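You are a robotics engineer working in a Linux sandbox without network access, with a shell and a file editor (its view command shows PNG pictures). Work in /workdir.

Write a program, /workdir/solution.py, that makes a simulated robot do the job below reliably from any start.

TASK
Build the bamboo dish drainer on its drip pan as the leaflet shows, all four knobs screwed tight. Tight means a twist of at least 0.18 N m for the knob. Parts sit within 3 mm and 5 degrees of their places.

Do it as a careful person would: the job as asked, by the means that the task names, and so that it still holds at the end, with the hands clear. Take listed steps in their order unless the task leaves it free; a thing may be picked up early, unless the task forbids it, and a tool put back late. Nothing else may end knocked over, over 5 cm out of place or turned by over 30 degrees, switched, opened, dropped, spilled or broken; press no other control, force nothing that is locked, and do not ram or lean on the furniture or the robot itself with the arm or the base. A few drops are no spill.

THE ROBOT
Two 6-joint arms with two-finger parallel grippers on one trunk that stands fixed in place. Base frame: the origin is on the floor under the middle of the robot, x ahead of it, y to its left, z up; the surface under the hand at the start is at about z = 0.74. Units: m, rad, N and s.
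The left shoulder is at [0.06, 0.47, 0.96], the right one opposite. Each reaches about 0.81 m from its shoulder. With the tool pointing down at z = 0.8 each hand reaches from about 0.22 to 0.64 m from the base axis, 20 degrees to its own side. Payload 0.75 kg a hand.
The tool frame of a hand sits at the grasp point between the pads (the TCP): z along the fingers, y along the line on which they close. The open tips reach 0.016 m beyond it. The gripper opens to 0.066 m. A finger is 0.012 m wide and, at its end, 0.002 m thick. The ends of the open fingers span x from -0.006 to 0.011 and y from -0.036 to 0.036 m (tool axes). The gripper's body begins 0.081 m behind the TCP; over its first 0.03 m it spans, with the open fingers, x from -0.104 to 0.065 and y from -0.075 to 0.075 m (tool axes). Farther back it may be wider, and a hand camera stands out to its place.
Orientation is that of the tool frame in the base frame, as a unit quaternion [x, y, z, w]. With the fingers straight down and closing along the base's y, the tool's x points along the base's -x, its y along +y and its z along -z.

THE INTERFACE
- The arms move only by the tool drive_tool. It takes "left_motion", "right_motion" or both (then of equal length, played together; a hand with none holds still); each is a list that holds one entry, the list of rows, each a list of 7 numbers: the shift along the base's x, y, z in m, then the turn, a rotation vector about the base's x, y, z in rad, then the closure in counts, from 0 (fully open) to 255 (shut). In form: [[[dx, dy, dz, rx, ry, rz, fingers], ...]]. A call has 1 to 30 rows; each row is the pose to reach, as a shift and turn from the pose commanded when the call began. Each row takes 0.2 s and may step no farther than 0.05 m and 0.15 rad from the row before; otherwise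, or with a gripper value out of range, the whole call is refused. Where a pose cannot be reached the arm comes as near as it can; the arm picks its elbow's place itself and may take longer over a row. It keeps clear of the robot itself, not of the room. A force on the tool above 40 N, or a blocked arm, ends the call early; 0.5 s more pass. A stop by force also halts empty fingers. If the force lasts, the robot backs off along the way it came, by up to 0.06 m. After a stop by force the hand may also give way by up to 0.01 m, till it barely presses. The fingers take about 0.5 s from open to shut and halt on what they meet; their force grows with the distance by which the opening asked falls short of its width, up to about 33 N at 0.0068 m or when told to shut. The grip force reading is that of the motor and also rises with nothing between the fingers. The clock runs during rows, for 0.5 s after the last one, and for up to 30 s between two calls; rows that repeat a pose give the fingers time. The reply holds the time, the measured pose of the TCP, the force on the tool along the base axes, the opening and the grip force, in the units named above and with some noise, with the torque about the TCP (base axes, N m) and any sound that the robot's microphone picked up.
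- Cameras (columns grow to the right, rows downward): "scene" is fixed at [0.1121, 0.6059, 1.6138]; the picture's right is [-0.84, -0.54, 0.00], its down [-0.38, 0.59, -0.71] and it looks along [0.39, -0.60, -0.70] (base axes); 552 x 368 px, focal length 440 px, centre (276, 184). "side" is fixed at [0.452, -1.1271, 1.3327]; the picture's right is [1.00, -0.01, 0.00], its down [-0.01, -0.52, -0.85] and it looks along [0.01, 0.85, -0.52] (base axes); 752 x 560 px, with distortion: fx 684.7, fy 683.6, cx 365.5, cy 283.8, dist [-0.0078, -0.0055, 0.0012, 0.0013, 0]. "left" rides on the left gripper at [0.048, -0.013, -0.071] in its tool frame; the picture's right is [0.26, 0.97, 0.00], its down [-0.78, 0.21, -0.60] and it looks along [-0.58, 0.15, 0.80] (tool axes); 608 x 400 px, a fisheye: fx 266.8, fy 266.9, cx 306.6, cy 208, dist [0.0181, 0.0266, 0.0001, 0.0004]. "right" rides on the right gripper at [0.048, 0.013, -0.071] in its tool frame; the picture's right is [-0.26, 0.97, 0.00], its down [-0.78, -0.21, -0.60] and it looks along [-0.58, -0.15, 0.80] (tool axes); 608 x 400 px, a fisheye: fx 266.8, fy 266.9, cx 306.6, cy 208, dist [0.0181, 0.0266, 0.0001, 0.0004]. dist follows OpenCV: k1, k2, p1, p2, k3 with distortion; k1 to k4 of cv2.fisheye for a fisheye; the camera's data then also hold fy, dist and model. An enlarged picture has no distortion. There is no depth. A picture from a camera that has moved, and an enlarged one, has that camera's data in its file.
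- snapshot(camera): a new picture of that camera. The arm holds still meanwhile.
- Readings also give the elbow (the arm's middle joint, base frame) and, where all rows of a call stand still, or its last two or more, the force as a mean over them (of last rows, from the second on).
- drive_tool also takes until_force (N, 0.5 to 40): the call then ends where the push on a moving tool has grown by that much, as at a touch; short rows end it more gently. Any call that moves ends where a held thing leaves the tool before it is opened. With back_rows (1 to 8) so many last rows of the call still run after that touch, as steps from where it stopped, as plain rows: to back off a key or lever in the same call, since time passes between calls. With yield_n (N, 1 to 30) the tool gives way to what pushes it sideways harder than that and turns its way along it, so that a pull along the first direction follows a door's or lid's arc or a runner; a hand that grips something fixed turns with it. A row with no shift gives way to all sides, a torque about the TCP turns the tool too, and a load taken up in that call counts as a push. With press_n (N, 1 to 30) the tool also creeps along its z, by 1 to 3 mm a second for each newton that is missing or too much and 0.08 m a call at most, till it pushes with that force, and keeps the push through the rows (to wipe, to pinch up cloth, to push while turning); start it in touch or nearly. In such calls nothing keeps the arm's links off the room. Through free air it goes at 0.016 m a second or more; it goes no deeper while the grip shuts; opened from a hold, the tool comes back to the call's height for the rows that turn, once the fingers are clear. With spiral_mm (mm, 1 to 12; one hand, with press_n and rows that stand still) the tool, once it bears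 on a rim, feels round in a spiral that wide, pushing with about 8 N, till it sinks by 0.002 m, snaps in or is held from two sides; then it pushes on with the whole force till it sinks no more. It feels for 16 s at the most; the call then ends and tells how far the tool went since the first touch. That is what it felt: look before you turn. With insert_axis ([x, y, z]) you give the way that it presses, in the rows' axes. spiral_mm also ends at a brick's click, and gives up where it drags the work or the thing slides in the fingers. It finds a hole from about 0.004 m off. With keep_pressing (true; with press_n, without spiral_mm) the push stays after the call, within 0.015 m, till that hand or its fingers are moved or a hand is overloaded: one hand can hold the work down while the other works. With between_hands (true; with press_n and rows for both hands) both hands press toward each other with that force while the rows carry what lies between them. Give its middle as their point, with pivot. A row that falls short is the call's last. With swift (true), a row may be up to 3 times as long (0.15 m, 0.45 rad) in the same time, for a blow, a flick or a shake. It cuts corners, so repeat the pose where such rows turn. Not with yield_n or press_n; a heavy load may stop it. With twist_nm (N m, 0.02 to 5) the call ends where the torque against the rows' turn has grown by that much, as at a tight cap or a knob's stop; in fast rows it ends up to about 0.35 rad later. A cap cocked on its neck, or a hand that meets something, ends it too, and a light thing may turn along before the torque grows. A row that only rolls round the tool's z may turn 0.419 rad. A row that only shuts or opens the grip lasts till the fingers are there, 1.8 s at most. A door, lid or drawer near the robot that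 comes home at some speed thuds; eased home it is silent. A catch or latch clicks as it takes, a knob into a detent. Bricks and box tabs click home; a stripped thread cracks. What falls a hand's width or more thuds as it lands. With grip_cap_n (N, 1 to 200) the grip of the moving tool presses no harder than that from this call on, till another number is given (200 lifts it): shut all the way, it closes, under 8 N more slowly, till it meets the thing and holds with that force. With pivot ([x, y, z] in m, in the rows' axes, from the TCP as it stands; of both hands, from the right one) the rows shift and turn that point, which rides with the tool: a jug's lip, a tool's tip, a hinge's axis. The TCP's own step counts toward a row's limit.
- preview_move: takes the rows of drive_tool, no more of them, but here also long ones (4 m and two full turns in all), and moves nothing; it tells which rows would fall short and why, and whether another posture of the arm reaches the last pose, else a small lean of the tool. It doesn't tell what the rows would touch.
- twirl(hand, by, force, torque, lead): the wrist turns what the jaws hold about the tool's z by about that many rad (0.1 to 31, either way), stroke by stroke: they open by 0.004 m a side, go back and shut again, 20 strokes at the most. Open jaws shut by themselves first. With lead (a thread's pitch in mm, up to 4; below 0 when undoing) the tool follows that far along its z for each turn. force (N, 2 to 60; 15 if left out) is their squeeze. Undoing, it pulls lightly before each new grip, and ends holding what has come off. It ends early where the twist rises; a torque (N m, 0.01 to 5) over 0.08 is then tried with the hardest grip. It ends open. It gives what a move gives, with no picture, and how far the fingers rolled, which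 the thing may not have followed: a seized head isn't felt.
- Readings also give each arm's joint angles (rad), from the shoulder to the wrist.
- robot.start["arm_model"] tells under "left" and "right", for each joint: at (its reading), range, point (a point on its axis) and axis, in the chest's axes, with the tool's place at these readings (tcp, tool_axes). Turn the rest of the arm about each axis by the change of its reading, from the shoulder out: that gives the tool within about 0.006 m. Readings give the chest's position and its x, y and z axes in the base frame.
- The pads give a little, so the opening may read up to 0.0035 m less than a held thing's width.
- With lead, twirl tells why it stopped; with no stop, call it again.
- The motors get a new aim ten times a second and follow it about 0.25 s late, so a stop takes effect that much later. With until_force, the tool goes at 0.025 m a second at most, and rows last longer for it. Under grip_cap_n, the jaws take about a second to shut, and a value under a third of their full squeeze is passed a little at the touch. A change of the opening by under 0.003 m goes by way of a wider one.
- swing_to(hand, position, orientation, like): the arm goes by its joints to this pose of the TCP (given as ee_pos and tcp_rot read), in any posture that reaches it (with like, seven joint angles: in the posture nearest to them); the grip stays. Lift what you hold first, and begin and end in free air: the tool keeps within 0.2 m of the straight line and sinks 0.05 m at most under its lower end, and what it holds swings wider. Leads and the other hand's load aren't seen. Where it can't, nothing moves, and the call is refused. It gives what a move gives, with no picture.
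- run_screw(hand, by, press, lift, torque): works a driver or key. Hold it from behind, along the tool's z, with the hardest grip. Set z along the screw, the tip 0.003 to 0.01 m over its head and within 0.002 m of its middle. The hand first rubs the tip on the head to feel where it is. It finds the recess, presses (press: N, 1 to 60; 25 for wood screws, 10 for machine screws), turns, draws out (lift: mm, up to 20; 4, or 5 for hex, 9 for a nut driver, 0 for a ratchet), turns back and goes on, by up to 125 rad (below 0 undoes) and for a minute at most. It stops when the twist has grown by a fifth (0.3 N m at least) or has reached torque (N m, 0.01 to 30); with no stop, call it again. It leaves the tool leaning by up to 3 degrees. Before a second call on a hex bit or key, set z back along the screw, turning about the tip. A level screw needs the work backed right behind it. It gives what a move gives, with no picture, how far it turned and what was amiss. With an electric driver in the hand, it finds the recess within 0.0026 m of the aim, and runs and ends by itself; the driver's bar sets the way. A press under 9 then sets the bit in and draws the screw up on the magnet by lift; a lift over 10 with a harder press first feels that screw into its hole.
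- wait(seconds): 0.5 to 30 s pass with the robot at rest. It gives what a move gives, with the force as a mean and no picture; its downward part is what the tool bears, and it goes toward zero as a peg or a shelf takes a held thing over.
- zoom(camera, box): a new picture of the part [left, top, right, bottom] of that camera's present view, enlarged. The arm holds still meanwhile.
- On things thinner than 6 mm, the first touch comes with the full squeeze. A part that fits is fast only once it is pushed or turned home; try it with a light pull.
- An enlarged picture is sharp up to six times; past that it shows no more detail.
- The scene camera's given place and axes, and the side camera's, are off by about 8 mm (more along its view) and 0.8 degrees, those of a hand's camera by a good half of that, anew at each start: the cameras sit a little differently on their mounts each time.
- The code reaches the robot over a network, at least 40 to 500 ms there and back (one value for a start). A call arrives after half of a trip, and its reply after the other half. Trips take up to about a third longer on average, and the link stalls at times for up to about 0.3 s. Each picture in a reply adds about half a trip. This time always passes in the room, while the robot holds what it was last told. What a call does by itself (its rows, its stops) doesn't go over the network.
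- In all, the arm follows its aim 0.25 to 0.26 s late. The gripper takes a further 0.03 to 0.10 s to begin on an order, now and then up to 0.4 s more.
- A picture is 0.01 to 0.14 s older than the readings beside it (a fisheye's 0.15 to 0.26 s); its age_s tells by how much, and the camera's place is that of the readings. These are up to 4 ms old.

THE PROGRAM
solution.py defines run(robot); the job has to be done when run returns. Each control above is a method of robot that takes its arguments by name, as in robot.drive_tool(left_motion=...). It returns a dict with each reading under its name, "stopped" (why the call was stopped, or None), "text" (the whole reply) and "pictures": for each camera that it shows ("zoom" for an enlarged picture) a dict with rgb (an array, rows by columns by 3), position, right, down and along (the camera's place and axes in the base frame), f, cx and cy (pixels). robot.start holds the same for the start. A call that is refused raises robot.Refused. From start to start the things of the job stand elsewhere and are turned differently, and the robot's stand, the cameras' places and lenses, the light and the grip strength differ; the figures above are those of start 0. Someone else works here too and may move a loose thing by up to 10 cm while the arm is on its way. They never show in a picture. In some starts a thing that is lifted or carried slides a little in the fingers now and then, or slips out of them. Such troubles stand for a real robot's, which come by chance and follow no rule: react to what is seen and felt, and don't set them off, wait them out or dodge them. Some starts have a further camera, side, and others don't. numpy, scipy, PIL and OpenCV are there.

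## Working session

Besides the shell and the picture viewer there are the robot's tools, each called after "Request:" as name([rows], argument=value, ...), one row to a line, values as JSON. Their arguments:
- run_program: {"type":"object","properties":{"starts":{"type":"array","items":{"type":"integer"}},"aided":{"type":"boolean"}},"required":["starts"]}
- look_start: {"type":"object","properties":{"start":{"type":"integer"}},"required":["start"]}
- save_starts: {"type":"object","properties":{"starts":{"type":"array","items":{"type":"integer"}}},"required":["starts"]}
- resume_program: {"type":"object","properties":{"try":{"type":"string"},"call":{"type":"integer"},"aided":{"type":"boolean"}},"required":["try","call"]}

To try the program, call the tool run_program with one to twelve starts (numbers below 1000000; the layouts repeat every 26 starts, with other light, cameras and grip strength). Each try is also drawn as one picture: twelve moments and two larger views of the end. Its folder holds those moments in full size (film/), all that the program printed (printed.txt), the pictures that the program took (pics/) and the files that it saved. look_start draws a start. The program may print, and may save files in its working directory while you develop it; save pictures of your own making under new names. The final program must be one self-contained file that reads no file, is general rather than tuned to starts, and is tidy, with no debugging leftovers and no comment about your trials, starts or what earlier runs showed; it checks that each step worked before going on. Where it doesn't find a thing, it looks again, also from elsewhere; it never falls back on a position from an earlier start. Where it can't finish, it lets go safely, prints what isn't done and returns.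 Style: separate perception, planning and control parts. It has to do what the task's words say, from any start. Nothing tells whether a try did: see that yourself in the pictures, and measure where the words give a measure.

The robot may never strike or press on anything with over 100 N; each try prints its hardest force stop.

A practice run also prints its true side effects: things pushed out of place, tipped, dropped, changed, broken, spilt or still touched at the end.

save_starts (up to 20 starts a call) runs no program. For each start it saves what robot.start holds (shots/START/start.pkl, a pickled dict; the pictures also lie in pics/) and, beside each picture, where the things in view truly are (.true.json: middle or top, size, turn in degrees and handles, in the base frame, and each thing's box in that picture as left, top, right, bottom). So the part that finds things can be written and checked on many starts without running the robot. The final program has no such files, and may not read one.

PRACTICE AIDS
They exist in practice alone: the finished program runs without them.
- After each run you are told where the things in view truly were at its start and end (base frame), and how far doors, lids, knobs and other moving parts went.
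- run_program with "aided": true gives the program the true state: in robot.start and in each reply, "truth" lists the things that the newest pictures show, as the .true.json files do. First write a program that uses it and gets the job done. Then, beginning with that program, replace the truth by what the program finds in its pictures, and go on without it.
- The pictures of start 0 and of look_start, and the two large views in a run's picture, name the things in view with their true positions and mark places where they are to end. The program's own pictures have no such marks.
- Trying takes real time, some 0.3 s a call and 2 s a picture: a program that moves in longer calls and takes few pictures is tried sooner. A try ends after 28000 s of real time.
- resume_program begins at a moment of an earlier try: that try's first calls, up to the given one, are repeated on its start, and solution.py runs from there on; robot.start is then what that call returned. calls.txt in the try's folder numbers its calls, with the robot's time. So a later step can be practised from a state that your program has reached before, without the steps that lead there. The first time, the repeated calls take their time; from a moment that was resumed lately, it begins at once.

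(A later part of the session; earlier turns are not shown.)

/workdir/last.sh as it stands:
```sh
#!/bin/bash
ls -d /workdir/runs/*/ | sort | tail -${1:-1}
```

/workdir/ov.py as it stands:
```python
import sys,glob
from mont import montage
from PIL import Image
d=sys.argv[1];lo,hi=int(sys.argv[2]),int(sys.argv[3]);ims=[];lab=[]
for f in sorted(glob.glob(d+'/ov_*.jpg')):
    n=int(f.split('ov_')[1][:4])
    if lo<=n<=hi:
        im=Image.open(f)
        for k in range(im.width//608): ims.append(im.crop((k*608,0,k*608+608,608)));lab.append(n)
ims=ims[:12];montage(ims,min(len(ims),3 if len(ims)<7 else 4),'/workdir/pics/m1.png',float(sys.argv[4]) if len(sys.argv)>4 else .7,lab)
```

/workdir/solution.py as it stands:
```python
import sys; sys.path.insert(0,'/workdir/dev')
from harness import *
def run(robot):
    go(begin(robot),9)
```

```bash
cd /workdir && ls && wc -l src/*.py && cat build.py && cat lg.sh mv.sh sum.sh
```

```text
__pycache__
build.py
dev
last.sh
layouts.py
lg.sh
mont.py
mv.sh
ov.py
pics
runs
shots
solution.py
src
start0
sum.sh
   166 src/a_geometry.py
   113 src/b_kit.py
   113 src/c_kinematics.py
   946 src/d_perception.py
   150 src/e_space.py
   522 src/f_grasps.py
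   203 src/g_control.py
   163 src/h_workshop.py
   295 src/i_handling.py
   173 src/j_job.py
  2844 total
"""lib.py = all modules with TRACE hooks; with 'final' also solution.py without them."""
import glob,re,sys
text='\n\n'.join(open(f).read().rstrip()+'\n' for f in sorted(glob.glob('/workdir/src/*.py')))
open('/workdir/dev/lib.py','w').write(text+'\n\ndef TRACE(*a): pass\n')
if 'final' in sys.argv:
    out=re.sub(r'^ *TRACE\(.*\n','',text,flags=re.M);assert 'TRACE' not in out;compile(out,'s','exec')
    open('/workdir/solution.py','w').write(out)
#!/bin/bash
# lg.sh RUN lo hi [exclude]
awk -F'[][]' -v a=$2 -v b=$3 '$2>=a && $2<=b' /workdir/runs/$1/log.txt | grep -vE "SAVED${4:+|$4}" | cut -c1-${W:-170}
#!/bin/bash
awk -v a=$2 -v b=$3 '$1>=a && $1<=b' /workdir/runs/$1/moves.txt
#!/bin/bash
for d in $(/workdir/last.sh ${1:-1}); do echo "== $d"; python3 - $d <<'P'
import sys,re
o=''
for l in open(sys.argv[1]+'log.txt'):
    w=l.split()
    if ' OP pick' in l: o+=' %s%s:%s'%(w[0],w[3][:4],w[-7])
    elif ' OP screw' in l: o+='@'+w[0]
    elif ' OP slide' in l: o+=' %sSLIDE%s'%(w[0],''.join(w[6:8]))
    elif ' OP leg' in l: o+=':'+w[-7][1:-2] if 'None)' not in w[-7] else '>' if 'False' in l else ''
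    elif 'SAVED lined' in l: o+='.'
    elif 'pan off' in l: o+=' '+l[l.index('off'):l.index('turned')]
    elif 'CALL' in l and 'torque grew' not in l and "None ['stops so" not in l: o+=' {'+l.strip()[:130]+'}'
    elif re.search('SETBACK|END|INJECTED|Error|File ',l): o+='\n   '+l.strip()[:150]+' |'
print(o)
P
done
```

```bash
cd /workdir && W=260 ./lg.sh 033_start136 95 122 | head -80
```

```text
[95]    closed 0.026 0.0278
[96] OP leg knob (0.35,0.05,135) ('(0.45,0.29,-94)', 148, None) t 249 real 323 cpu 70
[98]    look sl:38/100 kn:232/89
[103]    look sl:30/100 kn:362/66
[103] OP pick slat (0.57,0.12,-179) L32/12 t 261 real 339 cpu 74
[106]    look pa:35/71 sl:106/90 sl:258/98 sl:18/100 sl:196/84
[111]    closed 0.0111 0.012
[112] OP leg slat (0.57,0.13,-179) ('(0.47,0.34,-27)', 233, None) t 285 real 350 cpu 74
[113] CALL drive_tool None ['heard: thud']
[114]    look ra:113/0e2 sl:25/4 sl:80/100 kn:89/0e1
[114] SETBACK a four-peg rail is not where it was
[119]    look pa:14/100 sl:304/0e3 sl:42/0e8 sl:150/0e6 sl:60/100 kn:72/0e2
[119]     hunt slat 1.00 212/60 [383.3 338.4 748.3] 120 [-0.0 0.0 1.0]
[119]     hunt slat 1.00 212/60 [382.8 339.3 747.7] 120 [0.0 0.0 1.0]
[119]     hunt slat 1.00 222/58 [383.1 338.1 748.4] -59 [0.0 -0.0 1.0]
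[119]     hunt slat 1.00 165/54 [383.9 341.4 746.1] 120 [-0.0 1.0 -0.0]
[119]     hunt knob 0.68 71/92 [396.0 277.7 747.3] -45 [0.0 0.0 1.0]
[119]     hunt knob 0.68 70/94 [395.9 277.4 747.5] -30 [0.0 -0.0 1.0]
[119]     hunt knob 0.67 72/93 [396.0 277.5 747.6] -45 [0.0 -0.0 1.0]
[119]     hunt knob 0.68 65/77 [398.1 271.4 753.8] 61 [0.0 1.0 -0.0]
[119]     hunt knob 0.68 66/72 [396.9 271.5 754.2] -120 [-0.0 1.0 0.0]
[119]     hunt knob 0.68 66/73 [396.4 272.4 753.6] -121 [0.0 1.0 0.0]
[119]     hunt knob 0.65 71/89 [396.4 275.6 747.8] 62 [0.0 -0.0 -1.0]
[119]     hunt knob 0.64 71/96 [396.3 275.7 747.2] 77 [0.0 -0.0 -1.0]
[119]     hunt knob 0.64 71/92 [396.3 275.8 747.0] -7 [-0.0 0.0 -1.0]
[119]     hunt slat 1.00 97/67 [379.8 347.3 738.9] 120 [0.0 -0.3 1.0]
[119]     hunt slat 1.00 197/62 [382.7 338.6 748.0] 120 [-0.0 -0.0 1.0]
[119]     hunt slat 1.00 209/61 [383.1 337.4 748.6] -59 [0.0 0.0 1.0]
[119]     hunt slat 1.00 159/58 [383.9 341.6 745.4] 120 [0.0 1.0 -0.0]
[119]     hunt slat 1.00 160/46 [411.4 323.5 759.9] 114 [-0.2 1.0 0.1]
[119]     hunt slat 1.00 192/48 [423.7 324.5 736.5] -67 [0.3 -0.0 -0.9]
[119]     hunt slat 1.00 218/62 [414.1 310.1 777.4] 113 [-0.3 0.1 -1.0]
```

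```bash
cd /workdir && ./mv.sh 033_start136 104 115 | cut -c1-260; python3 ov.py runs/033_start136 96 122 0.6; ls runs/033_start136 | grep -v pkl | head -40; cat src/e_space.py
```

```text
104 l 30 [73.8 -140.9 43.1 -274.9 -134.9 2095.6] 161 [531.8 144.7 838.9] [-4.5, 3.2, 0.1] [-0.05, -0.03, 0.03] 0.0239
105 l 8 [3.8 -27.6 -31.4 193.7 -28.0 -815.9] 161 [537.9 115.9 812.3] [0.6, -1.0, 2.1] [0.06, 0.13, 0.06] 0.0239
107 l 3 [-0.5 2.2 -37.3 -12.4 16.0 2.4] 161 [535.7 117.3 776.5] [1.0, -0.5, 1.7] [0.13, 0.12, -0.01] 0.0239
108 l 3 [1.8 -5.3 -11.5 0.0 0.0 -0.0] 161 [535.2 117.2 759.3] [-6.4, 5.3, 2.8] [0.1, 0.12, -0.03] 0.0239
109 l 2 [2.3 1.5 3.8 -0.0 -0.0 0.0] 161 [537.4 115.3 762.4] [-3.8, 2.7, 0.7] [-0.04, -0.11, -0.05] 0.0239
110 l 2 [-1.4 1.3 6.2 0.0 0.0 -0.0] 161 [536.3 116.2 761.1] [4.9, -3.7, -1.2] [-0.11, -0.12, -0.04] 0.0239
111 l 2 [-0.3 -1.0 -4.5 0.0 0.0 0.0] 255 [536.1 115.7 760.9] [2.7, -2.9, 0.5] [0.17, -0.04, 0.04] 0.0111
112 l 4 [1.5 -0.5 53.3 -12.4 -9.2 4.7] 255 [534.3 118.0 797.0] [0.1, -0.8, -3.8] [-0.07, -0.11, -0.08] 0.0111
113 l 23 [-31.2 209.1 -22.7 -116.1 -18.7 2651.2] 255 [507.0 322.2 801.3] [2.5, 0.4, 2.4] [0.09, 0.26, -0.01] 0.0107
115 l 2 [2.8 -1.9 6.6 0.0 0.0 0.0] 255 [507.9 322.0 803.8] [-6.0, 2.0, -0.3] [-0.06, -0.14, 0.01] 0.0107
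calls.txt
film
film.png
log.txt
moves.txt
ov_0036.jpg
ov_0043.jpg
ov_0048.jpg
ov_0055.jpg
ov_0057.jpg
ov_0061a.jpg
ov_0061b.jpg
ov_0061c.jpg
ov_0061d.jpg
ov_0064.jpg
ov_0071.jpg
ov_0076.jpg
ov_0078.jpg
ov_0084.jpg
ov_0089.jpg
ov_0091.jpg
ov_0098.jpg
ov_0103.jpg
ov_0106.jpg
ov_0114.jpg
ov_0119.jpg
ov_0123a.jpg
ov_0123b.jpg
ov_0123c.jpg
ov_0123d.jpg
ov_0127a.jpg
ov_0127b.jpg
ov_0127c.jpg
ov_0127d.jpg
ov_0131a.jpg
ov_0131b.jpg
ov_0131c.jpg
ov_0131d.jpg
ov_0133.jpg
ov_0134.jpg
# ======================================================================================
# Planning: room to move
# ======================================================================================

FINGER_CLOUD, HAND_CLOUD = cloud([FINGER], 0.007), cloud(HAND, 0.018)


def hand_cloud(gap):
    finger = FINGER_CLOUD + Y * gap / 2
    return np.vstack([finger, finger * (1, -1, 1), HAND_CLOUD])


def hand_balls(gap):
    """Centres and radii of balls that cover the hand."""
    fingers = [(2, side * (gap / MM / 2 + y), z, radius) for side in (-1, 1)
               for y, z, radius in ((2, 10, 7), (6, -4, 13), (10, -22, 20), (13, -50, 28))]
    balls = np.array(fingers + [(0, -55, -85, 32), (0, 0, -85, 32), (0, 55, -85, 32), (42, 0, -85, 33), (-95, 0, -116, 40),
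                                (-55, 0, -116, 40), (-5, 0, -125, 45), (-5, 0, -175, 45)]) * MM
    return balls[:, :3], balls[:, 3]


class Space:
    """Tells where an arm, with its load, has room: above the relief and away from the other arm."""

    def __init__(self, scene, linkage, ahead=()):
        self.linkage = linkage
        self.loads = {each: np.zeros((0, 3)) for each in scene.linkages}
        carried = [part for part in scene.parts if part.parent in scene.linkages]
        self.loads.update({part.parent: transform(part.local, part.kind.cloud) for part in carried})
        self.points = np.vstack([hand_cloud(linkage.gap), self.loads[linkage]])
        self.relief = Relief(scene.solids(carried) + scene.fixtures + scene.unknown_ground())
        other = scene.other(linkage)
        self.other_balls = self.balls(other, np.array([other.joints, *ahead]))

    def balls(self, linkage, postures):
        frames = linkage.frames(postures)
        (centres, radii), load = hand_balls(linkage.gap), self.loads[linkage][::5]
        forearm = np.linspace(frames[:, 2, :3, 3], frames[:, 3, :3, 3], 7, axis=1)
        return (np.concatenate([transform(frames[:, -1], np.vstack([centres, load])), forearm], 1),
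                np.r_[radii, [0.003] * len(load), [0.05] * 7])

    def separation(self, postures):
        (centres, radii), (other_centres, other_radii) = self.balls(self.linkage, postures), self.other_balls
        apart = cdist(centres.reshape(-1, 3), other_centres.reshape(-1, 3)) - np.tile(other_radii, len(other_centres))
        return (apart.min(1).reshape(len(postures), -1) - radii).min(1)

    def clearance(self, postures):
        above = self.relief.clearance(transform(self.linkage.pose(postures), self.points), 1)
        return np.minimum(above, self.separation(postures))

    def headroom(self, tool, least):
        """The least height above a pose at which the hand and its load are free to travel, as far as it is in reach."""
        heights = np.arange(least, 0.16, 0.005)
        tools = shift(np.outer(heights, Z)) @ tool
        last = np.r_[self.linkage.slack(tools[1:]) < -0.2, True]
        return heights[np.argmax(last | (self.relief.clearance(transform(tools, self.points), 1) > 0.008))]

    def raised(self, joints, height):
        """The posture with the hand so much higher, and drawn in as far as the arm's length demands."""
        tool = self.linkage.pose(joints)
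        wrist = transform(tool, -WRIST_TO_TOOL * Z) - self.linkage.shoulder
        spare = np.sqrt(max(max(length(wrist), 0.595) ** 2 - (wrist[2] + height) ** 2, 0.04)) - length(wrist[:2])
        return self.linkage.solve(shift(height * Z + min(spare, 0) * unit(wrist * (1, 1, 0))) @ tool)

    def detours(self, start, goal):
        """Lists of postures by way of which a path may lead, the plainest first."""
        def ends(heights):
            return [np.clip(self.raised(joints, height), np.minimum(JOINT_LOW, joints), np.maximum(JOINT_HIGH, joints))
                    for joints, height in zip((start, goal), heights)]

        yield from map(ends, sorted(itertools.product((0, 0.04, 0.08, 0.14, 0.22), repeat=2), key=sum))
        chance = np.random.default_rng(0)
        for spread in np.linspace(0.2, 0.8, 80):
            first, last = ends(chance.uniform(0, 0.15, 2))
            middle = (first + last) / 2 + chance.normal(0, spread, 6) * (0.5, 0.5, 0.5, 1, 1, 1) - (0, spread / 2, 0, 0, 0, 0)
            yield [first, np.clip(middle, JOINT_LOW, JOINT_HIGH), last]

    def path(self, goal):
        """A clear path of postures from where the arm is to the goal, or None."""
        start = self.linkage.joints
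        best = -0.012, None
        for detour in self.detours(start, goal) if self.separation(goal[None])[0] > -0.005 else ():
            path = np.vstack([start] + [
                np.linspace(a, b, int((abs(a - b) / (0.03, 0.03, 0.04, 0.08, 0.08, 0.1)).max() + 1.99))[1:]
                for a, b in itertools.pairwise([start, *detour, goal])] + [goal])
            places, room = self.linkage.pose(path)[:, :3, 3], self.clearance(path)
            wanted = np.minimum(*(room[end] + length(places - places[end]) / 4 for end in (0, -1)))
            spare = (room - np.minimum(wanted - 0.003, 0.02)).min()
            if spare > best[0]:
                best = spare, path[1:]
            if spare > 0:
                break
        return best[1]


# ======================================================================================
# Planning: where to look from
# ======================================================================================

LENS_FOCAL, LENS_CENTRE, LENS_SIZE = 270.0, np.array([305.0, 204.0]), np.array([608, 400])


def lens_pixels(cameras, points):
    """Roughly where points show in a hand camera's fisheye picture."""
    local = transform(inverse(cameras), points)
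    angles = np.arctan2(length(local[..., :2]), local[..., 2])
    return LENS_CENTRE + LENS_FOCAL * angles[..., None] * unit(local[..., :2])


def outlooks(linkage, count=20000):
    """A stock of postures in which the hand is over the table."""
    postures = np.random.default_rng(0).uniform((-0.6, -0.7, 0.55, -1.5, 0.35, -2.8), (1.35, 1.1, 2.4, 1.5, 2.0, 2.8), (count, 6))
    postures[:, 0] *= -linkage.side
    tools = linkage.pose(postures)
    return postures[(abs(tools[:, 2, 3] - TABLE - 0.24) < 0.16) & (tools[:, 0, 3] > 0.24) & (tools[:, 2, 2] < -0.1)]


def visible(linkage, postures, points, solids):
    """The camera's places in these postures, and which of the points it sees from each."""
    tools = linkage.pose(postures)
    cameras = tools @ linkage.mount()
    eyes, lens = cameras[:, :3, 3], linkage.mount()[:3, 3]
    shown = length((lens_pixels(cameras, points) - LENS_CENTRE) / (240, 175)) < 1
    fingers = [(solid, inverse(linkage.pose()) @ frame) for solid, frame in linkage.solids(None, linkage.gap, True)]
    shown[shown] = cast(fingers, lens, transform(inverse(tools), points)[shown] - lens)[0] > 1
    for point, column in zip(points, shown.T):
        column[column.copy()] = cast(solids, point, eyes[column] - point)[0] > 1
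    return eyes, shown


def viewpoints(space, postures, points, solids, earlier, steep):
    """Clear postures, best first, for locating the points, given the camera places of earlier looks.

    A point counts as seen where the sine of the camera's elevation is above steep.
    """
    def information(eyes):
        rays = points - np.reshape(eyes, (-1, 1, 3))
        across = np.eye(3) - unit(rays)[..., None] * unit(rays)[..., None, :]
        return across / np.maximum(length(rays), 0.17)[..., None, None] ** 2

    linkage = space.linkage
    postures = np.vstack([linkage.joints, postures])
    eyes, shown = visible(linkage, postures, points, solids)
    shown &= unit(eyes[:, None] - points)[..., 2] > steep
    total = information(eyes) * shown[..., None, None] + information(earlier).sum(0) + 1.5 * np.eye(3)
    doubt = np.sqrt(np.diagonal(np.linalg.inv(total), axis1=2, axis2=3) @ (1, 1, 0.5)).mean(1)
    cost = np.log(doubt) + 0.04 * abs(postures - linkage.joints).max(1)
    for index in np.argsort(cost)[:300]:
        if shown[index].any() and space.clearance(postures[index, None])[0] > 0.035:
            yield postures[index]
```

```bash
cd /workdir && cat src/g_control.py src/h_workshop.py
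```

```text
# ======================================================================================
# Control
# ======================================================================================

FULL_SQUEEZE = 200


class Setback(Exception):
    """A step went wrong in a way that a new look and a new attempt may mend."""


class Arm:
    """Moves one arm to true poses, allowing for its sag and for the friction in its joints.

    A joint stays put until its aim is LAG beyond where it would come to rest without friction.
    """

    COMPLIANCE = np.array([10, 2.45, 2.4, 13, 8, 45]) * 1e-3
    LAG = np.array([2.5, 11, 6, 3, 3, 2]) * 1e-3
    MASSES = ((1, UPPER_ARM / 2, 0.8), (2, FOREARM * Z / 2, 0.73), (6, np.array([-0.015, 0, -0.11]), 0.8))

    def __init__(self, rig, linkage):
        self.rig, self.linkage, self.name = rig, linkage, linkage.name
        self.slack = np.zeros(6)
        self.closure = 0
        self.force, self.twist = np.zeros(3), 0.0

    def take_readings(self, reply):
        tool = pose(Rotation.from_quat(reply[self.name + "_tcp_rot"]).as_matrix(), reply[self.name + "_ee_pos"])
        joints = self.linkage.read_joints(tool)
        self.slack = np.clip(self.slack + self.linkage.joints - joints, -self.LAG, self.LAG)
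        self.linkage.joints, self.linkage.gap = joints, reply[self.name + "_finger_gap"]
        self.force, self.twist = np.array(reply[self.name + "_force"]), -tool[:3, 2] @ reply[self.name + "_torque"]

    def sag(self, joints):
        frames = self.linkage.frames(joints)
        torques = np.zeros(6)
        for link, centre, mass in self.MASSES:
            moments = np.cross(transform(frames[link], centre) - frames[:6, :3, 3], -9.81 * mass * Z)
            torques += (moments * Linkage.axes(frames)).sum(1) * (np.arange(6) <= link)
        return self.COMPLIANCE * torques

    def aim(self):
        """The joint angles that the motors are aiming at, as far as the readings tell."""
        return self.linkage.joints - self.sag(self.linkage.joints) + self.slack

    def drive(self, aims, pace=1.0, **options):
        """Sends the motors' aim through these joint angles, in rows as long as the pace allows."""
        def span(a, b):
            step = difference(a, b)
            return max(length(step[:3]) / 0.045, length(step[3:]) / 0.14)

        aim, before = self.aim(), self.linkage.joints
        corners = [self.linkage.read_pose(joints) for joints in (aim, *aims)]
        marks = np.cumsum([0] + [span(a, b) + 1e-6 for a, b in itertools.pairwise(corners)])
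        places = np.interp(np.linspace(0, marks[-1], int(marks[-1] / pace) + 2), marks, np.arange(len(marks)))
        tools = [displaced(corners[int(k)], k % 1 * difference(corners[int(k) + 1], corners[int(k)]))
                 for k in places[:-1]] + 2 * [corners[-1]]
        for first in range(0, len(tools) - 1, 30):
            reply = self.send([difference(tool, tools[first]) for tool in tools[first + 1:first + 31]], **options)
            if reply["stopped"]:
                self.slack = np.zeros(6)
                raise Setback(f"the {self.name} arm was stopped: {reply['stopped']}")
        moved = self.linkage.joints - before
        way = np.sign(aims[-1] - (aim, *aims)[-2])
        return way, moved, aims[-1] + self.sag(self.linkage.joints) - self.linkage.joints

    def steer(self, aims, pace=1.0):
        way, moved, slack = self.drive(aims, pace)
        sliding = (len(aims) > 1) | (moved * way > 0.004)
        self.slack = np.where(sliding, way * self.LAG, np.clip(slack, -self.LAG, self.LAG))

    def send(self, steps, closures=None, **options):
        rows = [[*map(float, step), closure] for step, closure in zip(steps, closures or itertools.repeat(self.closure))]
        return self.rig.call("drive_tool", **{self.name + "_motion": [rows]}, **options)

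    def follow(self, path, pace=1.0):
        """Moves the joints along a path of postures."""
        aims, slack = [], self.slack
        for before, joints in itertools.pairwise([self.linkage.joints, *path]):
            slack = np.clip(slack + 6 * (joints - before), -self.LAG, self.LAG)
            aims.append(joints - self.sag(joints) + slack)
        self.drive(aims, pace)
        self.slack = slack
        TRACE("follow", self, path[-1])

    def glide(self, goal, pace=0.5):
        """Moves the tool in a straight line."""
        start = self.linkage.pose()
        step = difference(goal, start)
        count = int(length(step[:3]) / 0.015 + length(step[3:]) / 0.1) + 1
        self.follow([self.linkage.solve(displaced(start, step * (k + 1) / count)) for k in range(count)], pace)

    def drag(self, tools):
        """Pulls something over the table through these poses. The arm trails, so the aim leads and at last gives way again."""
        self.follow(self.linkage.solve(tools), 0.25)
        excess = np.zeros(3)
        for pulls_left in (3, 2, 1, 0):
            behind = (tools[-1] - self.linkage.pose())[:3, 3] * (1, 1, 0)
            excess += behind
            TRACE("note", "behind", behind[:2] / MM, self.force, self.twist, self.linkage.gap)
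            if length(behind) < 0.003 or length(excess) > 0.05 or not pulls_left:
                break
            self.shift_aim(behind)
        self.shift_aim(-excess)

    def nudge(self, wanted, point, pace=0.25):
        """Moves a point that rides on the tool by a small way. The aim is only shifted, since it turns in coarse steps."""
        linkage = self.linkage
        jacobian = linkage.jacobian(linkage.joints)
        to_joints = np.linalg.inv(jacobian)[:, :3]
        to_point = adjoint(shift(linkage.pose()[:3, 3] - point))[:3] @ jacobian
        step = np.zeros(3)
        for _ in range(40):
            slack = self.slack + to_joints @ step
            step += 0.6 * (wanted - to_point @ (slack - np.clip(slack, -self.LAG, self.LAG)))
        self.steer([linkage.read_joints(shift(step) @ linkage.read_pose(self.aim()))], pace)

    def settle(self, goal, tolerance=0.001):
        """Brings the tool to rest at a pose nearby. What the nudges fall short by adds up to a push, so that is bounded."""
        excess = np.zeros(3)
        for _ in range(5):
            error = difference(goal, self.linkage.pose())
            TRACE("settle", self, error)
            if length(error[3:]) > 0.03:
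                self.glide(goal)
            elif length(error[:3] * (1, 1, 0.7)) > tolerance:
                self.nudge(error[:3], goal[:3, 3])
            else:
                return
            excess += (goal - self.linkage.pose())[:3, 3]
            if length(excess) > 0.018:
                self.shift_aim(-excess)
                raise Setback(f"the {self.name} hand is held up")

    def shift_aim(self, way):
        self.send(np.linspace(0, np.r_[way, 0, 0, 0], 4)[1:])

    def set_gap(self, gap):
        """The fingers take this gap during the next move."""
        self.closure = int(np.clip(255 * (1 - gap / 0.0655), 0, 255))

    def easing(self):
        """The shift of the aim that takes the slack out of the joints, so that a jolt won't move the tool."""
        step = -self.linkage.jacobian(self.linkage.joints)[:3] @ self.slack
        self.slack = np.zeros(6)
        return step

    def grip(self, gap, squeeze=FULL_SQUEEZE):
        step, before = np.r_[self.easing(), 0, 0, 0], self.closure
        self.set_gap(gap)
        self.send([step, step], [before, self.closure], grip_cap_n=squeeze)

    def stroke(self, gap, angle, rise=0.0, stride=0.4, squeeze=FULL_SQUEEZE, **options):
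        """Sets the fingers, lifts the aim and rolls the tool, as far as one call goes; tells whether the twist ended the roll."""
        axis, before, step = self.linkage.read_pose(self.aim())[:3, 2], self.closure, self.easing()
        rolls = np.linspace(0, angle, int(np.ceil(abs(angle) / stride)) + 1)[:28]
        self.set_gap(gap)
        reply = self.send(2 * [np.r_[step, 0, 0, 0]] + [np.r_[step + rise * Z, roll * axis] for roll in rolls],
                          [before] + [self.closure] * (len(rolls) + 1), grip_cap_n=squeeze, **options)
        lifting = np.linalg.inv(self.linkage.jacobian(self.linkage.joints))[:, 2]
        self.slack = np.clip(lifting * rise * (not reply["stopped"]), -self.LAG, self.LAG)
        if reply["stopped"] and "torque" not in reply["stopped"]:
            raise Setback(f"the {self.name} arm was stopped: {reply['stopped']}")
        return bool(reply["stopped"])


class Rig:
    """The robot: its two arms and their cameras."""

    PICTURE_AGE = 0.26

    def __init__(self, robot):
        self.robot, self.has_moved = robot, False
        start = robot.start
        self.arms = [Arm(self, Linkage(name, np.add(start["chest position"], start["arm_model"][name]["point"][1])))
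                     for name in ("right", "left")]
        for arm in self.arms:
            arm.take_readings(start)
            arm.slack = np.zeros(6)

    def other(self, arm):
        return self.arms[arm is self.arms[0]]

    def call(self, control, **arguments):
        try:
            reply = getattr(self.robot, control)(**arguments)
        except self.robot.Refused as refusal:
            raise Setback(f"the robot refused a move: {refusal}") from refusal
        self.has_moved = control != "zoom"
        if self.has_moved:
            for arm in self.arms:
                arm.take_readings(reply)
        TRACE("call", control, arguments, reply)
        return reply

    def picture(self, arm, window):
        """A picture is older than its readings, so it is put off until the arms have been at rest that long."""
        time.sleep(self.PICTURE_AGE * self.has_moved)
        reply = self.call("zoom", camera=arm.name, box=[int(edge) for edge in window])
        return View(reply["pictures"]["zoom"], arm.linkage, self.other(arm).linkage)


# ======================================================================================
# Control: moving about and looking
# ======================================================================================

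def bounds(part):
    return transform(part.pose(), part.kind.bounds)


class Workshop:
    """Joins the robot to the scene: moves that keep clear of things, and looks that update the scene."""

    PARKED = np.array([-0.2, -0.35, 1.95, 0.0, 1.4, 0.0])
    SURVEY = np.array([
        (0.06, 0.12, 1.76, 0.18, 0.67, 2.6), (0.42, 0.22, 1.97, 1.1, 0.35, 1.45), (0.75, 0.0, 1.9, 0.62, 0.81, 1.4),
        (-0.64, 0.13, 1.83, 0.72, 1.03, 1.0), (0.45, 0.32, 1.51, 0.59, 1.12, 0.7), (0.34, 0.32, 1.29, 0.2, 1.58, 0.0),
        (-0.53, 0.05, 1.98, 0.35, 1.43, -1.2), (0.58, -0.24, 2.45, -0.48, 0.43, -2.2)])
    WIDE = (110, 10, 500, 390)

    def __init__(self, robot):
        self.rig = Rig(robot)
        self.arms = self.rig.arms
        self.scene = Scene([arm.linkage for arm in self.arms])
        self.outlooks = {arm: outlooks(arm.linkage) for arm in self.arms}
        self.table_rgb = {}

    @staticmethod
    def mirrored(arm, posture):
        return posture * np.where((1, 0, 0, 1, 0, 1), -arm.linkage.side, 1)

    def arm_of(self, linkage):
        return self.arms[self.scene.linkages.index(linkage)]

    def held(self, arm):
        return next((part for part in self.scene.parts if part.parent is arm.linkage), None)

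    def travel(self, arm, posture, insist=True):
        path = Space(self.scene, arm.linkage).path(posture)
        if path is None and insist:
            self.park(self.rig.other(arm), False)
            path = Space(self.scene, arm.linkage).path(posture)
        if path is None:
            raise Setback(f"the {arm.name} arm has no clear path")
        arm.follow(path)

    def park(self, arm, insist=True):
        posture = np.r_[self.mirrored(arm, self.PARKED)[:5], arm.linkage.joints[5]]
        if abs(posture - arm.linkage.joints).max() > 0.1:
            self.travel(arm, posture, insist)

    def approach(self, arm, tool, height):
        """Brings the tool to a height above a pose, with the other arm out of the way down to it."""
        space = Space(self.scene, arm.linkage)
        headroom = space.headroom(tool, height)
        postures = arm.linkage.solve(shift(np.outer((headroom, 0), Z)) @ tool)
        if space.separation(postures).min() < 0.025:
            self.park(self.rig.other(arm))
        self.travel(arm, postures[0])

    def withdraw(self, arm, least=0.03):
        """Lifts the hand straight up until it is free to travel."""
        tool = arm.linkage.pose()
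        height = Space(self.scene, arm.linkage).headroom(tool, least)
        if height:
            arm.glide(shift(height * Z) @ tool)

    def survey(self):
        views = []
        for arm in self.arms:
            self.park(self.rig.other(arm))
            own = []
            for posture in self.mirrored(arm, self.SURVEY):
                self.travel(arm, np.minimum(posture, (0.15, 9, 9, 9, 9, 9)) if arm.linkage.side > 0 else posture)
                own.append(self.rig.picture(arm, self.WIDE))
            self.table_rgb[arm] = table_colour(own)
            for view in own:
                view.balance(self.table_rgb[arm])
            views += own
        return views

    def picture(self, arm, points=None):
        """A wide view, or one enlarged to what the camera sees of the points."""
        window = self.WIDE
        if points is not None:
            pixels = np.clip(lens_pixels(arm.linkage.pose() @ arm.linkage.mount(), points), (50, 0), (558, 400))
            low, high = pixels.min(0) - 14, pixels.max(0) + 14
            middle, half = (low + high) / 2, np.maximum((high - low) / 2, 50)
            window = np.clip([middle - half, middle + half], 0, LENS_SIZE).ravel()
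        view = self.rig.picture(arm, window)
        view.balance(self.table_rgb[arm])
        return view

    def look(self, arms, points, *doubtful):
        views = [self.picture(arm, points) for arm in arms]
        TRACE("prelook", arms, doubtful)
        evidence = self.scene.update(views, doubtful)
        TRACE("look", evidence)
        for part in self.scene.lying():
            if part.kind in GRASPS and evidence[part].points >= 25 and evidence[part].share < 0.2:
                self.scene.lose(part)
                raise Setback(f"a {part} is not where it was")
        return evidence

    def go_and_see(self, arm, points, parts, earlier=(), ahead=(), steep=0.35):
        """Brings the camera to where it best sees the points, which lie on the parts, and returns its place."""
        other = self.rig.other(arm).linkage
        solids = other.solids(other.joints, other.gap) + self.scene.solids(parts)
        space = Space(self.scene, arm.linkage, ahead)
        for posture in itertools.islice(viewpoints(space, self.outlooks[arm], points, solids, earlier, steep), 8):
            if np.array_equal(posture, arm.linkage.joints):
                break
            path = space.path(posture)
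            if path is not None:
                arm.follow(path)
                break
        return (arm.linkage.pose() @ arm.linkage.mount())[:3, 3]

    def seek(self):
        """Looks for the parts whose places are unknown: first where they were last, then all over the table."""
        scene = self.scene
        places = [part.last_pose[:2, 3] for part in scene.missing() if part.last_pose is not None]
        rounds = [np.array([scene.table[0, 0] + x, y]) for x in (0.13, 0.36)
                  for y in np.linspace(*scene.table[:, 1] + (0.14, -0.14), 5)]
        rounds.sort(key=lambda place: length(place - places[0]) if places else place[1])
        for place, count in [(place, 4) for place in places] + [(place, 2) for place in rounds]:
            area = np.r_[place, TABLE] + box(*2 * [(-0.13, -0.04, 0.04, 0.13)], (0.02,))
            arm = min(self.arms, key=lambda each: length(each.linkage.shoulder[:2] - place) + bool(self.held(each)))
            self.park(self.rig.other(arm))
            eyes, views = [], []
            for _ in range(count):
                eyes.append(self.go_and_see(arm, area, scene.parts, eyes, steep=0.65))
                views.append(self.picture(arm, np.r_[place, TABLE] + box((-0.2, 0.2), (-0.2, 0.2), (0,))))
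                for part in self.review(views, place) if len(views) > 1 else ():
                    if len(part.kind.rests) > 1:
                        self.examine(arm, part)
                if not scene.missing():
                    return
        raise Setback("some parts are nowhere to be seen")

    def review(self, views, place):
        """Finds afresh those loose parts that the views don't show in their places, and returns them."""
        scene = self.scene
        TRACE("views", views, place)
        for part in scene.lying():
            scene.loosen(part, lying(0.001, 0.005))
        evidence = scene.observe(views, reaches=(12, 6))
        TRACE("look", evidence)
        for part in scene.lying():
            if pooled([evidence[each] for each in scene.group(part)]).refutes and best_views(views, part.middle(), 1):
                scene.lose(part)
        missing = scene.missing()
        while scene.missing() and hunt(scene, views, place):
            scene.observe(views, reaches=(8, 4))
        return [part for part in missing if part.located]

    def examine(self, arm, part):
        """Takes two close looks at a part's nearer end, to learn which side is up."""
        reach = max(part.kind.high[0] - 0.018, 0) * X
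        ends = transform(part.pose(), part.kind.middle + [reach, -reach])
        end, eyes, views = ends[length(ends - arm.linkage.shoulder).argmin()], [], []
        for _ in range(2):
            eyes.append(self.go_and_see(arm, end[None], [part], eyes, steep=0.5))
            views.append(self.picture(arm, end[None]))
        find_upper_side(self.scene, part, views)
```

```bash
cd /workdir && cat src/i_handling.py
```

```text
# ======================================================================================
# Control: handling parts
# ======================================================================================

# How far a part may shift and turn in the fingers (in the tool's axes), when it is let go, and a knob on its stud.
SLIPPING = np.array([0.003, 0.0005, 0.003, 0.01, 0.06, 0.03])
SETTLING = np.r_[[0.0015] * 3, [0.02] * 3]
ON_STUD = np.array([3e-4, 3e-4, 0.001, 0.01, 0.01, 0])
# Twists in N m at which a knob has met the rail, and at which it is well past the 0.18 N m asked for.
SNUG, TIGHT = 0.13, 0.3


class Handler(Workshop):
    """Picks parts up, passes them on, puts them down and fits them."""

    def expect(self, evidence, part):
        if pooled([evidence[each] for each in self.scene.group(part)]).refutes:
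            self.scene.lose(part)
            raise Setback(f"the {part} is not where it was")

    def close_on(self, arm, part, hold):
        arm.settle(part.pose() @ hold.tool)
        arm.grip(0)
        TRACE("note", "closed", arm.linkage.gap, hold.width)
        if not -0.0045 < arm.linkage.gap - hold.width < 0.002:
            arm.grip(max(hold.width, arm.linkage.gap) + OPENING)
            if part.root().parent is None:
                self.scene.lose(part.root())
            raise Setback(f"the fingers missed the {part}")

    def take_hold(self, part, hold):
        arm = self.arm_of(hold.linkage)
        arm.set_gap(hold.width + OPENING)
        self.approach(arm, part.pose() @ hold.tool, APPROACH)
        planned = part.pose() @ hold.tool
        self.scene.loosen(part.root(), lying(0.002, 0.01))
        evidence = self.look([arm], bounds(part), part.root())
        self.expect(evidence, part.root())
        self.expect(evidence, part)
        if part.parent is None and part.kind in GRASPS and evidence[part].merit < 0.42 and part.mishaps < 2:
            self.scene.lose(part)
            raise Setback(f"the {part} doesn't look as it should")
        if length(difference(part.pose() @ hold.tool, planned)[:3]) > 0.008:
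            raise Setback(f"the {part} has moved")
        above = shift(0.014 * Z) @ part.pose() @ hold.tool
        arm.glide(above)
        if length((above - arm.linkage.pose())[:2, 3]) > 0.003:
            arm.settle(above, 0.003)
        self.close_on(arm, part, hold)
        return arm

    def recover(self):
        """After a setback: notes what the hands have lost, frees them from what they shouldn't hold and lifts them clear."""
        for arm in self.arms:
            part = self.held(arm)
            if part:
                arm.grip(0)
                if arm.linkage.gap < 0.004:
                    self.scene.lose(part)
            if not self.held(arm) and arm.closure == 255:
                arm.grip(arm.linkage.gap + OPENING)
            self.withdraw(arm, 0)

    def pick(self, part, hold):
        arm = self.take_hold(part, hold)
        self.scene.put(part, arm.linkage, part.pose(), SETTLING)
        self.withdraw(arm, 0.11 if part.kind in PEGS else APPROACH)

    def let_go(self, arm, part, parent):
        frame = part.pose()
        arm.grip(arm.linkage.gap + OPENING)
        self.scene.put(part, parent, frame, SETTLING)

    def check_load(self, part, arms, points, *others):
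        """Looks at how a part sits in the fingers."""
        if part.parent.gap < 0.004:
            raise Setback(f"the {part} has left the fingers")
        return self.look(arms, points, part, *others)

    def put_down(self, part, frame, is_suspect):
        """A part that has given trouble is suspect of not being the way up that it seemed."""
        arm = self.arm_of(part.parent)
        self.approach(arm, frame @ inverse(part.local), 0.035)
        self.unsettle(part)
        if self.check_load(part, [arm], np.vstack([bounds(part), transform(frame, part.kind.bounds)]))[part].refutes:
            return self.shed(part)
        arm.glide(shift(0.005 * Z) @ frame @ inverse(part.local))
        arm.settle(frame @ inverse(part.local), 0.002)
        self.let_go(arm, part, None)
        self.scene.put(part, None, frame, lying(0.003, 0.03))
        self.withdraw(arm)
        self.expect(self.look([arm], bounds(part), part), part)
        if is_suspect:
            self.examine(arm, part)

    def shed(self, part):
        """Lowers a part until it touches, and lets it go. It then has to be found again."""
        arm = self.arm_of(part.parent)
        arm.send(np.linspace(0, np.r_[(TABLE - bounds(part)[:, 2].min()) * Z, 0, 0, 0], 16)[1:], until_force=12)
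        self.let_go(arm, part, None)
        self.scene.lose(part)
        self.withdraw(arm)

    def hand_over(self, part, frame, hold):
        giver, taker = self.arm_of(part.parent), self.arm_of(hold.linkage)
        back = shift(-APPROACH * Z)
        self.park(taker)
        self.approach(giver, frame @ inverse(part.local), 0)
        taker.set_gap(hold.width + 2 * OPENING)
        self.travel(taker, taker.linkage.solve(part.pose() @ hold.tool @ back), False)
        self.scene.loosen(part, SLIPPING, giver.linkage.pose())
        if not self.check_load(part, self.arms, bounds(part))[part].confirms:
            raise Setback(f"the {part} can't be made out in the hand")
        taker.glide(part.pose() @ hold.tool)
        self.close_on(taker, part, hold)
        giver.grip(giver.linkage.gap + 2 * OPENING)
        self.scene.put(part, taker.linkage, taker.linkage.pose() @ inverse(hold.tool), SETTLING)
        giver.glide(giver.linkage.pose() @ back)

    def unsettle(self, part=None):
        """Allows that the rack has moved a little, and a part in the fingers too."""
        self.scene.loosen(self.scene.pan, lying(0.0015, 0.008))
        self.scene.sway(0.015)
        if part:
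            self.scene.loosen(part, SLIPPING, part.parent.pose())

    def watch(self, fitting, eyes):
        """Brings the free hand's camera to a fresh side of a seat, clear of the hand that will work there."""
        hand, rack = fitting.part.parent, [fitting.part, *self.scene.group(self.scene.pan)]
        watcher, ahead = self.rig.other(self.arm_of(hand)), [hand.solve(fitting.tool(0))]
        eyes.append(self.go_and_see(watcher, fitting.mates(), rack, eyes[-1:], ahead))

    def sight(self, fitting):
        """Measures a held part against its seat with both cameras; tells whether the result can be relied on."""
        scene, part = self.scene, fitting.part
        TRACE("before", part)
        evidence = self.check_load(part, self.arms, fitting.area(), scene.pan)
        self.expect(evidence, scene.pan)
        rack = pooled([evidence[each] for each in scene.group(scene.pan) if each.kind in (fitting.seat.bearer, *RAILS)])
        doubt = scene.doubt(part, fitting.seat.keys, scene.pan)
        TRACE("sighted", fitting, doubt)
        if not (rack.confirms and evidence[part].confirms):
            self.unsettle(part)
            return False
        return doubt < 0.001 and (evidence[part].ends > 0.35 or part.kind.is_round)

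    def lower(self, fitting, height):
        """Moves a part to a height right above its seat, and returns by how much it stays too high."""
        arm = self.arm_of(fitting.part.parent)
        arm.nudge(height * Z - fitting.offsets().mean(0), fitting.part.pose()[:3, 3])
        TRACE("note", "lowered to", height / MM, fitting.offsets() / MM, arm.force)
        return fitting.offsets()[:, 2].mean() - height

    def enter(self, fitting):
        """Lines a part up just above its seat and lowers it until it is in or is held up; tells whether it went in.

        A knob that has sunk onto its thread may have caught, and would take the rack along if it were lifted again.
        """
        arm, entry, depth = self.arm_of(fitting.part.parent), fitting.seat.entry, fitting.depth()
        TRACE("save", "lined", fitting)
        arm.glide(fitting.tool(entry + 0.006))
        for height in (0.0045, 0.004, 0.0035, 0.003, 0.003, 0.0025):
            self.lower(fitting, entry + height)
            if length(fitting.offsets()[:, :2].mean(0)) < 0.0005:
                break
        excess = 0.0
        for height in np.linspace(entry - 0.003, depth - 0.002, int((entry - depth) / 0.007) + 2):
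            shortfall = self.lower(fitting, height)
            excess += shortfall
            if shortfall > 0.005:
                break
        if excess > 0.006:
            arm.shift_aim(excess * Z)
        if fitting.part.kind is not KNOB or not fitting.has_entered():
            self.unsettle(fitting.part)
            self.sight(fitting)
        return fitting.has_entered()

    def fit(self, part, seat, frame):
        arm, scene, eyes = self.arm_of(part.parent), self.scene, []
        fitting = Fitting(scene, part, seat, inverse(scene.pan.pose()) @ frame)
        self.approach(arm, fitting.tool(0), seat.entry + 0.02)
        self.unsettle(part)
        self.watch(fitting, eyes)
        self.sight(fitting)
        for _ in range(5):
            if not fitting.is_feasible():
                raise Setback(f"the {part} can't go in as it now sits in the fingers")
            arm.glide(fitting.tool(seat.entry + 0.012))
            self.watch(fitting, eyes)
            if self.sight(fitting) and self.enter(fitting):
                break
        else:
            raise Setback(f"the {part} doesn't go in")
        self.let_go(arm, part, scene.pan)
        part.seat = seat
        self.withdraw(arm)
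        self.check_seat(fitting)

    def check_seat(self, fitting):
        """Looks whether a part sits in its seat, and from fresh sides if it seems not to."""
        scene, part, eyes = self.scene, fitting.part, []
        for arm in (None, *self.arms):
            if arm:
                eyes.append(self.go_and_see(arm, fitting.mates(), [part, scene.pan], eyes))
            self.unsettle()
            scene.loosen(part, SETTLING)
            evidence = self.look(self.arms, fitting.area(), scene.pan, part)
            TRACE("note", "seated", part, fitting.offsets() / MM, part.pose()[:2, 2] / MM)
            if fitting.is_home() and not evidence[part].refutes:
                return
        self.expect(evidence, scene.pan)
        if not part.tight and not scene.is_built_on(part):
            self.expect(evidence, part)
            part.seat = None
            raise Setback(f"the {part} doesn't sit right")

    def inspect(self):
        """Looks the whole rack over, and returns the parts that don't seem to sit right."""
        scene, eyes = self.scene, []
        rack = scene.group(scene.pan)
        for arm in self.arms:
            eyes.append(self.go_and_see(arm, np.vstack([bounds(part)[::7] for part in rack]), rack, eyes))
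        self.unsettle()
        evidence = self.look(self.arms, np.vstack([bounds(part) for part in rack]), scene.pan)
        self.expect(evidence, scene.pan)
        fittings = [Fitting.of_seated(scene, part) for part in rack if part.seat]
        TRACE("note", "inspected", np.array([abs(fitting.offsets()).max() for fitting in fittings]) / MM)
        for fitting in fittings:
            if evidence[fitting.part].refutes or not fitting.is_home():
                self.check_seat(fitting)
        return [fitting.part for fitting in fittings if not fitting.is_home()]

    def centre_on(self, arm, fitting):
        """Looks at a knob on its stud; the rack is light and shifts a little with each stroke."""
        scene, knob = self.scene, fitting.part
        height = np.clip(fitting.offsets()[0, 2], 0, THREAD * MM)
        scene.put(knob, scene.pan, shift(height * Z) @ fitting.goal(), ON_STUD, seat=fitting.seat)
        self.unsettle()
        evidence = self.look([arm], fitting.area(), scene.pan)
        self.expect(evidence, scene.pan)
        if evidence[knob].refutes:
            self.withdraw(arm)
            self.check_seat(fitting)
            raise Setback("a knob has shifted")

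    def screw(self, knob, linkage):
        """Runs a knob down its thread stroke by stroke, slowly near the rail, and tightens it. The hand winds back above it."""
        arm, fitting = self.arm_of(linkage), Fitting.of_seated(self.scene, knob)
        wide, snug = 0.052, False
        self.park(self.rig.other(arm))
        arm.set_gap(wide)
        self.approach(arm, screwing_tool(fitting, linkage), 0.02)
        self.centre_on(arm, fitting)
        arm.glide(shift(0.012 * Z) @ screwing_tool(fitting, linkage))
        for _ in range(20):
            self.centre_on(arm, fitting)
            arm.settle(screwing_tool(fitting, linkage, snug), 0.0012)
            if snug:
                knob.tight = arm.stroke(0, 0.54, stride=0.02, twist_nm=TIGHT) or arm.twist > TIGHT - 0.03
                snug = arm.twist > SNUG
            else:
                stride = 0.3 if fitting.offsets()[0, 2] > 0.002 else 0.1
                snug = arm.stroke(0, JOINT_HIGH[5] - linkage.joints[5], -0.002, stride, 22, twist_nm=SNUG)
            TRACE("note", "stroke", snug, knob.tight, arm.twist, linkage.gap, linkage.joints[5], fitting.offsets() / MM, (linkage.pose()[:3, 3] - fitting.goal()[:3, 3]) / MM, arm.force)
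            if linkage.gap < 0.023:
                knob.tight = False
                break
            if knob.tight:
                break
            arm.stroke(wide, JOINT_LOW[5] - linkage.joints[5], 0.02)
        arm.grip(wide)
        self.withdraw(arm)
        self.check_seat(fitting)
        if not knob.tight:
            raise Setback("a knob hasn't come tight")

    def slide(self, hold, sweep):
        """Pulls the pan through these poses. It can swivel between the fingers, so it is looked for afterwards."""
        scene = self.scene
        arm = self.take_hold(scene.pan, hold)
        grasp = inverse(scene.pan.pose()) @ arm.linkage.pose()
        TRACE("save", "slide", (hold, sweep))
        try:
            arm.drag(sweep[1:] @ grasp)
        finally:
            point = arm.linkage.pose()[:3, 3]
            frame = flat_pose(*point[:2], heading(arm.linkage.pose() @ inverse(grasp))) @ shift(-grasp[:3, 3] * (1, 1, 0))
            scene.put(scene.pan, None, frame, lying(0.004, 0.06), shift(point))
            scene.sway(0.02)
        arm.grip(hold.width + OPENING)
        self.withdraw(arm)
        self.go_and_see(self.rig.other(arm), bounds(scene.pan), scene.group(scene.pan))
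        self.expect(self.look(self.arms, bounds(scene.pan), scene.pan), scene.pan)
        TRACE("note", "pan off", difference(scene.pan.pose(), sweep[-1]) / MM, "turned", difference(sweep[-1], sweep[0]) / MM)
```

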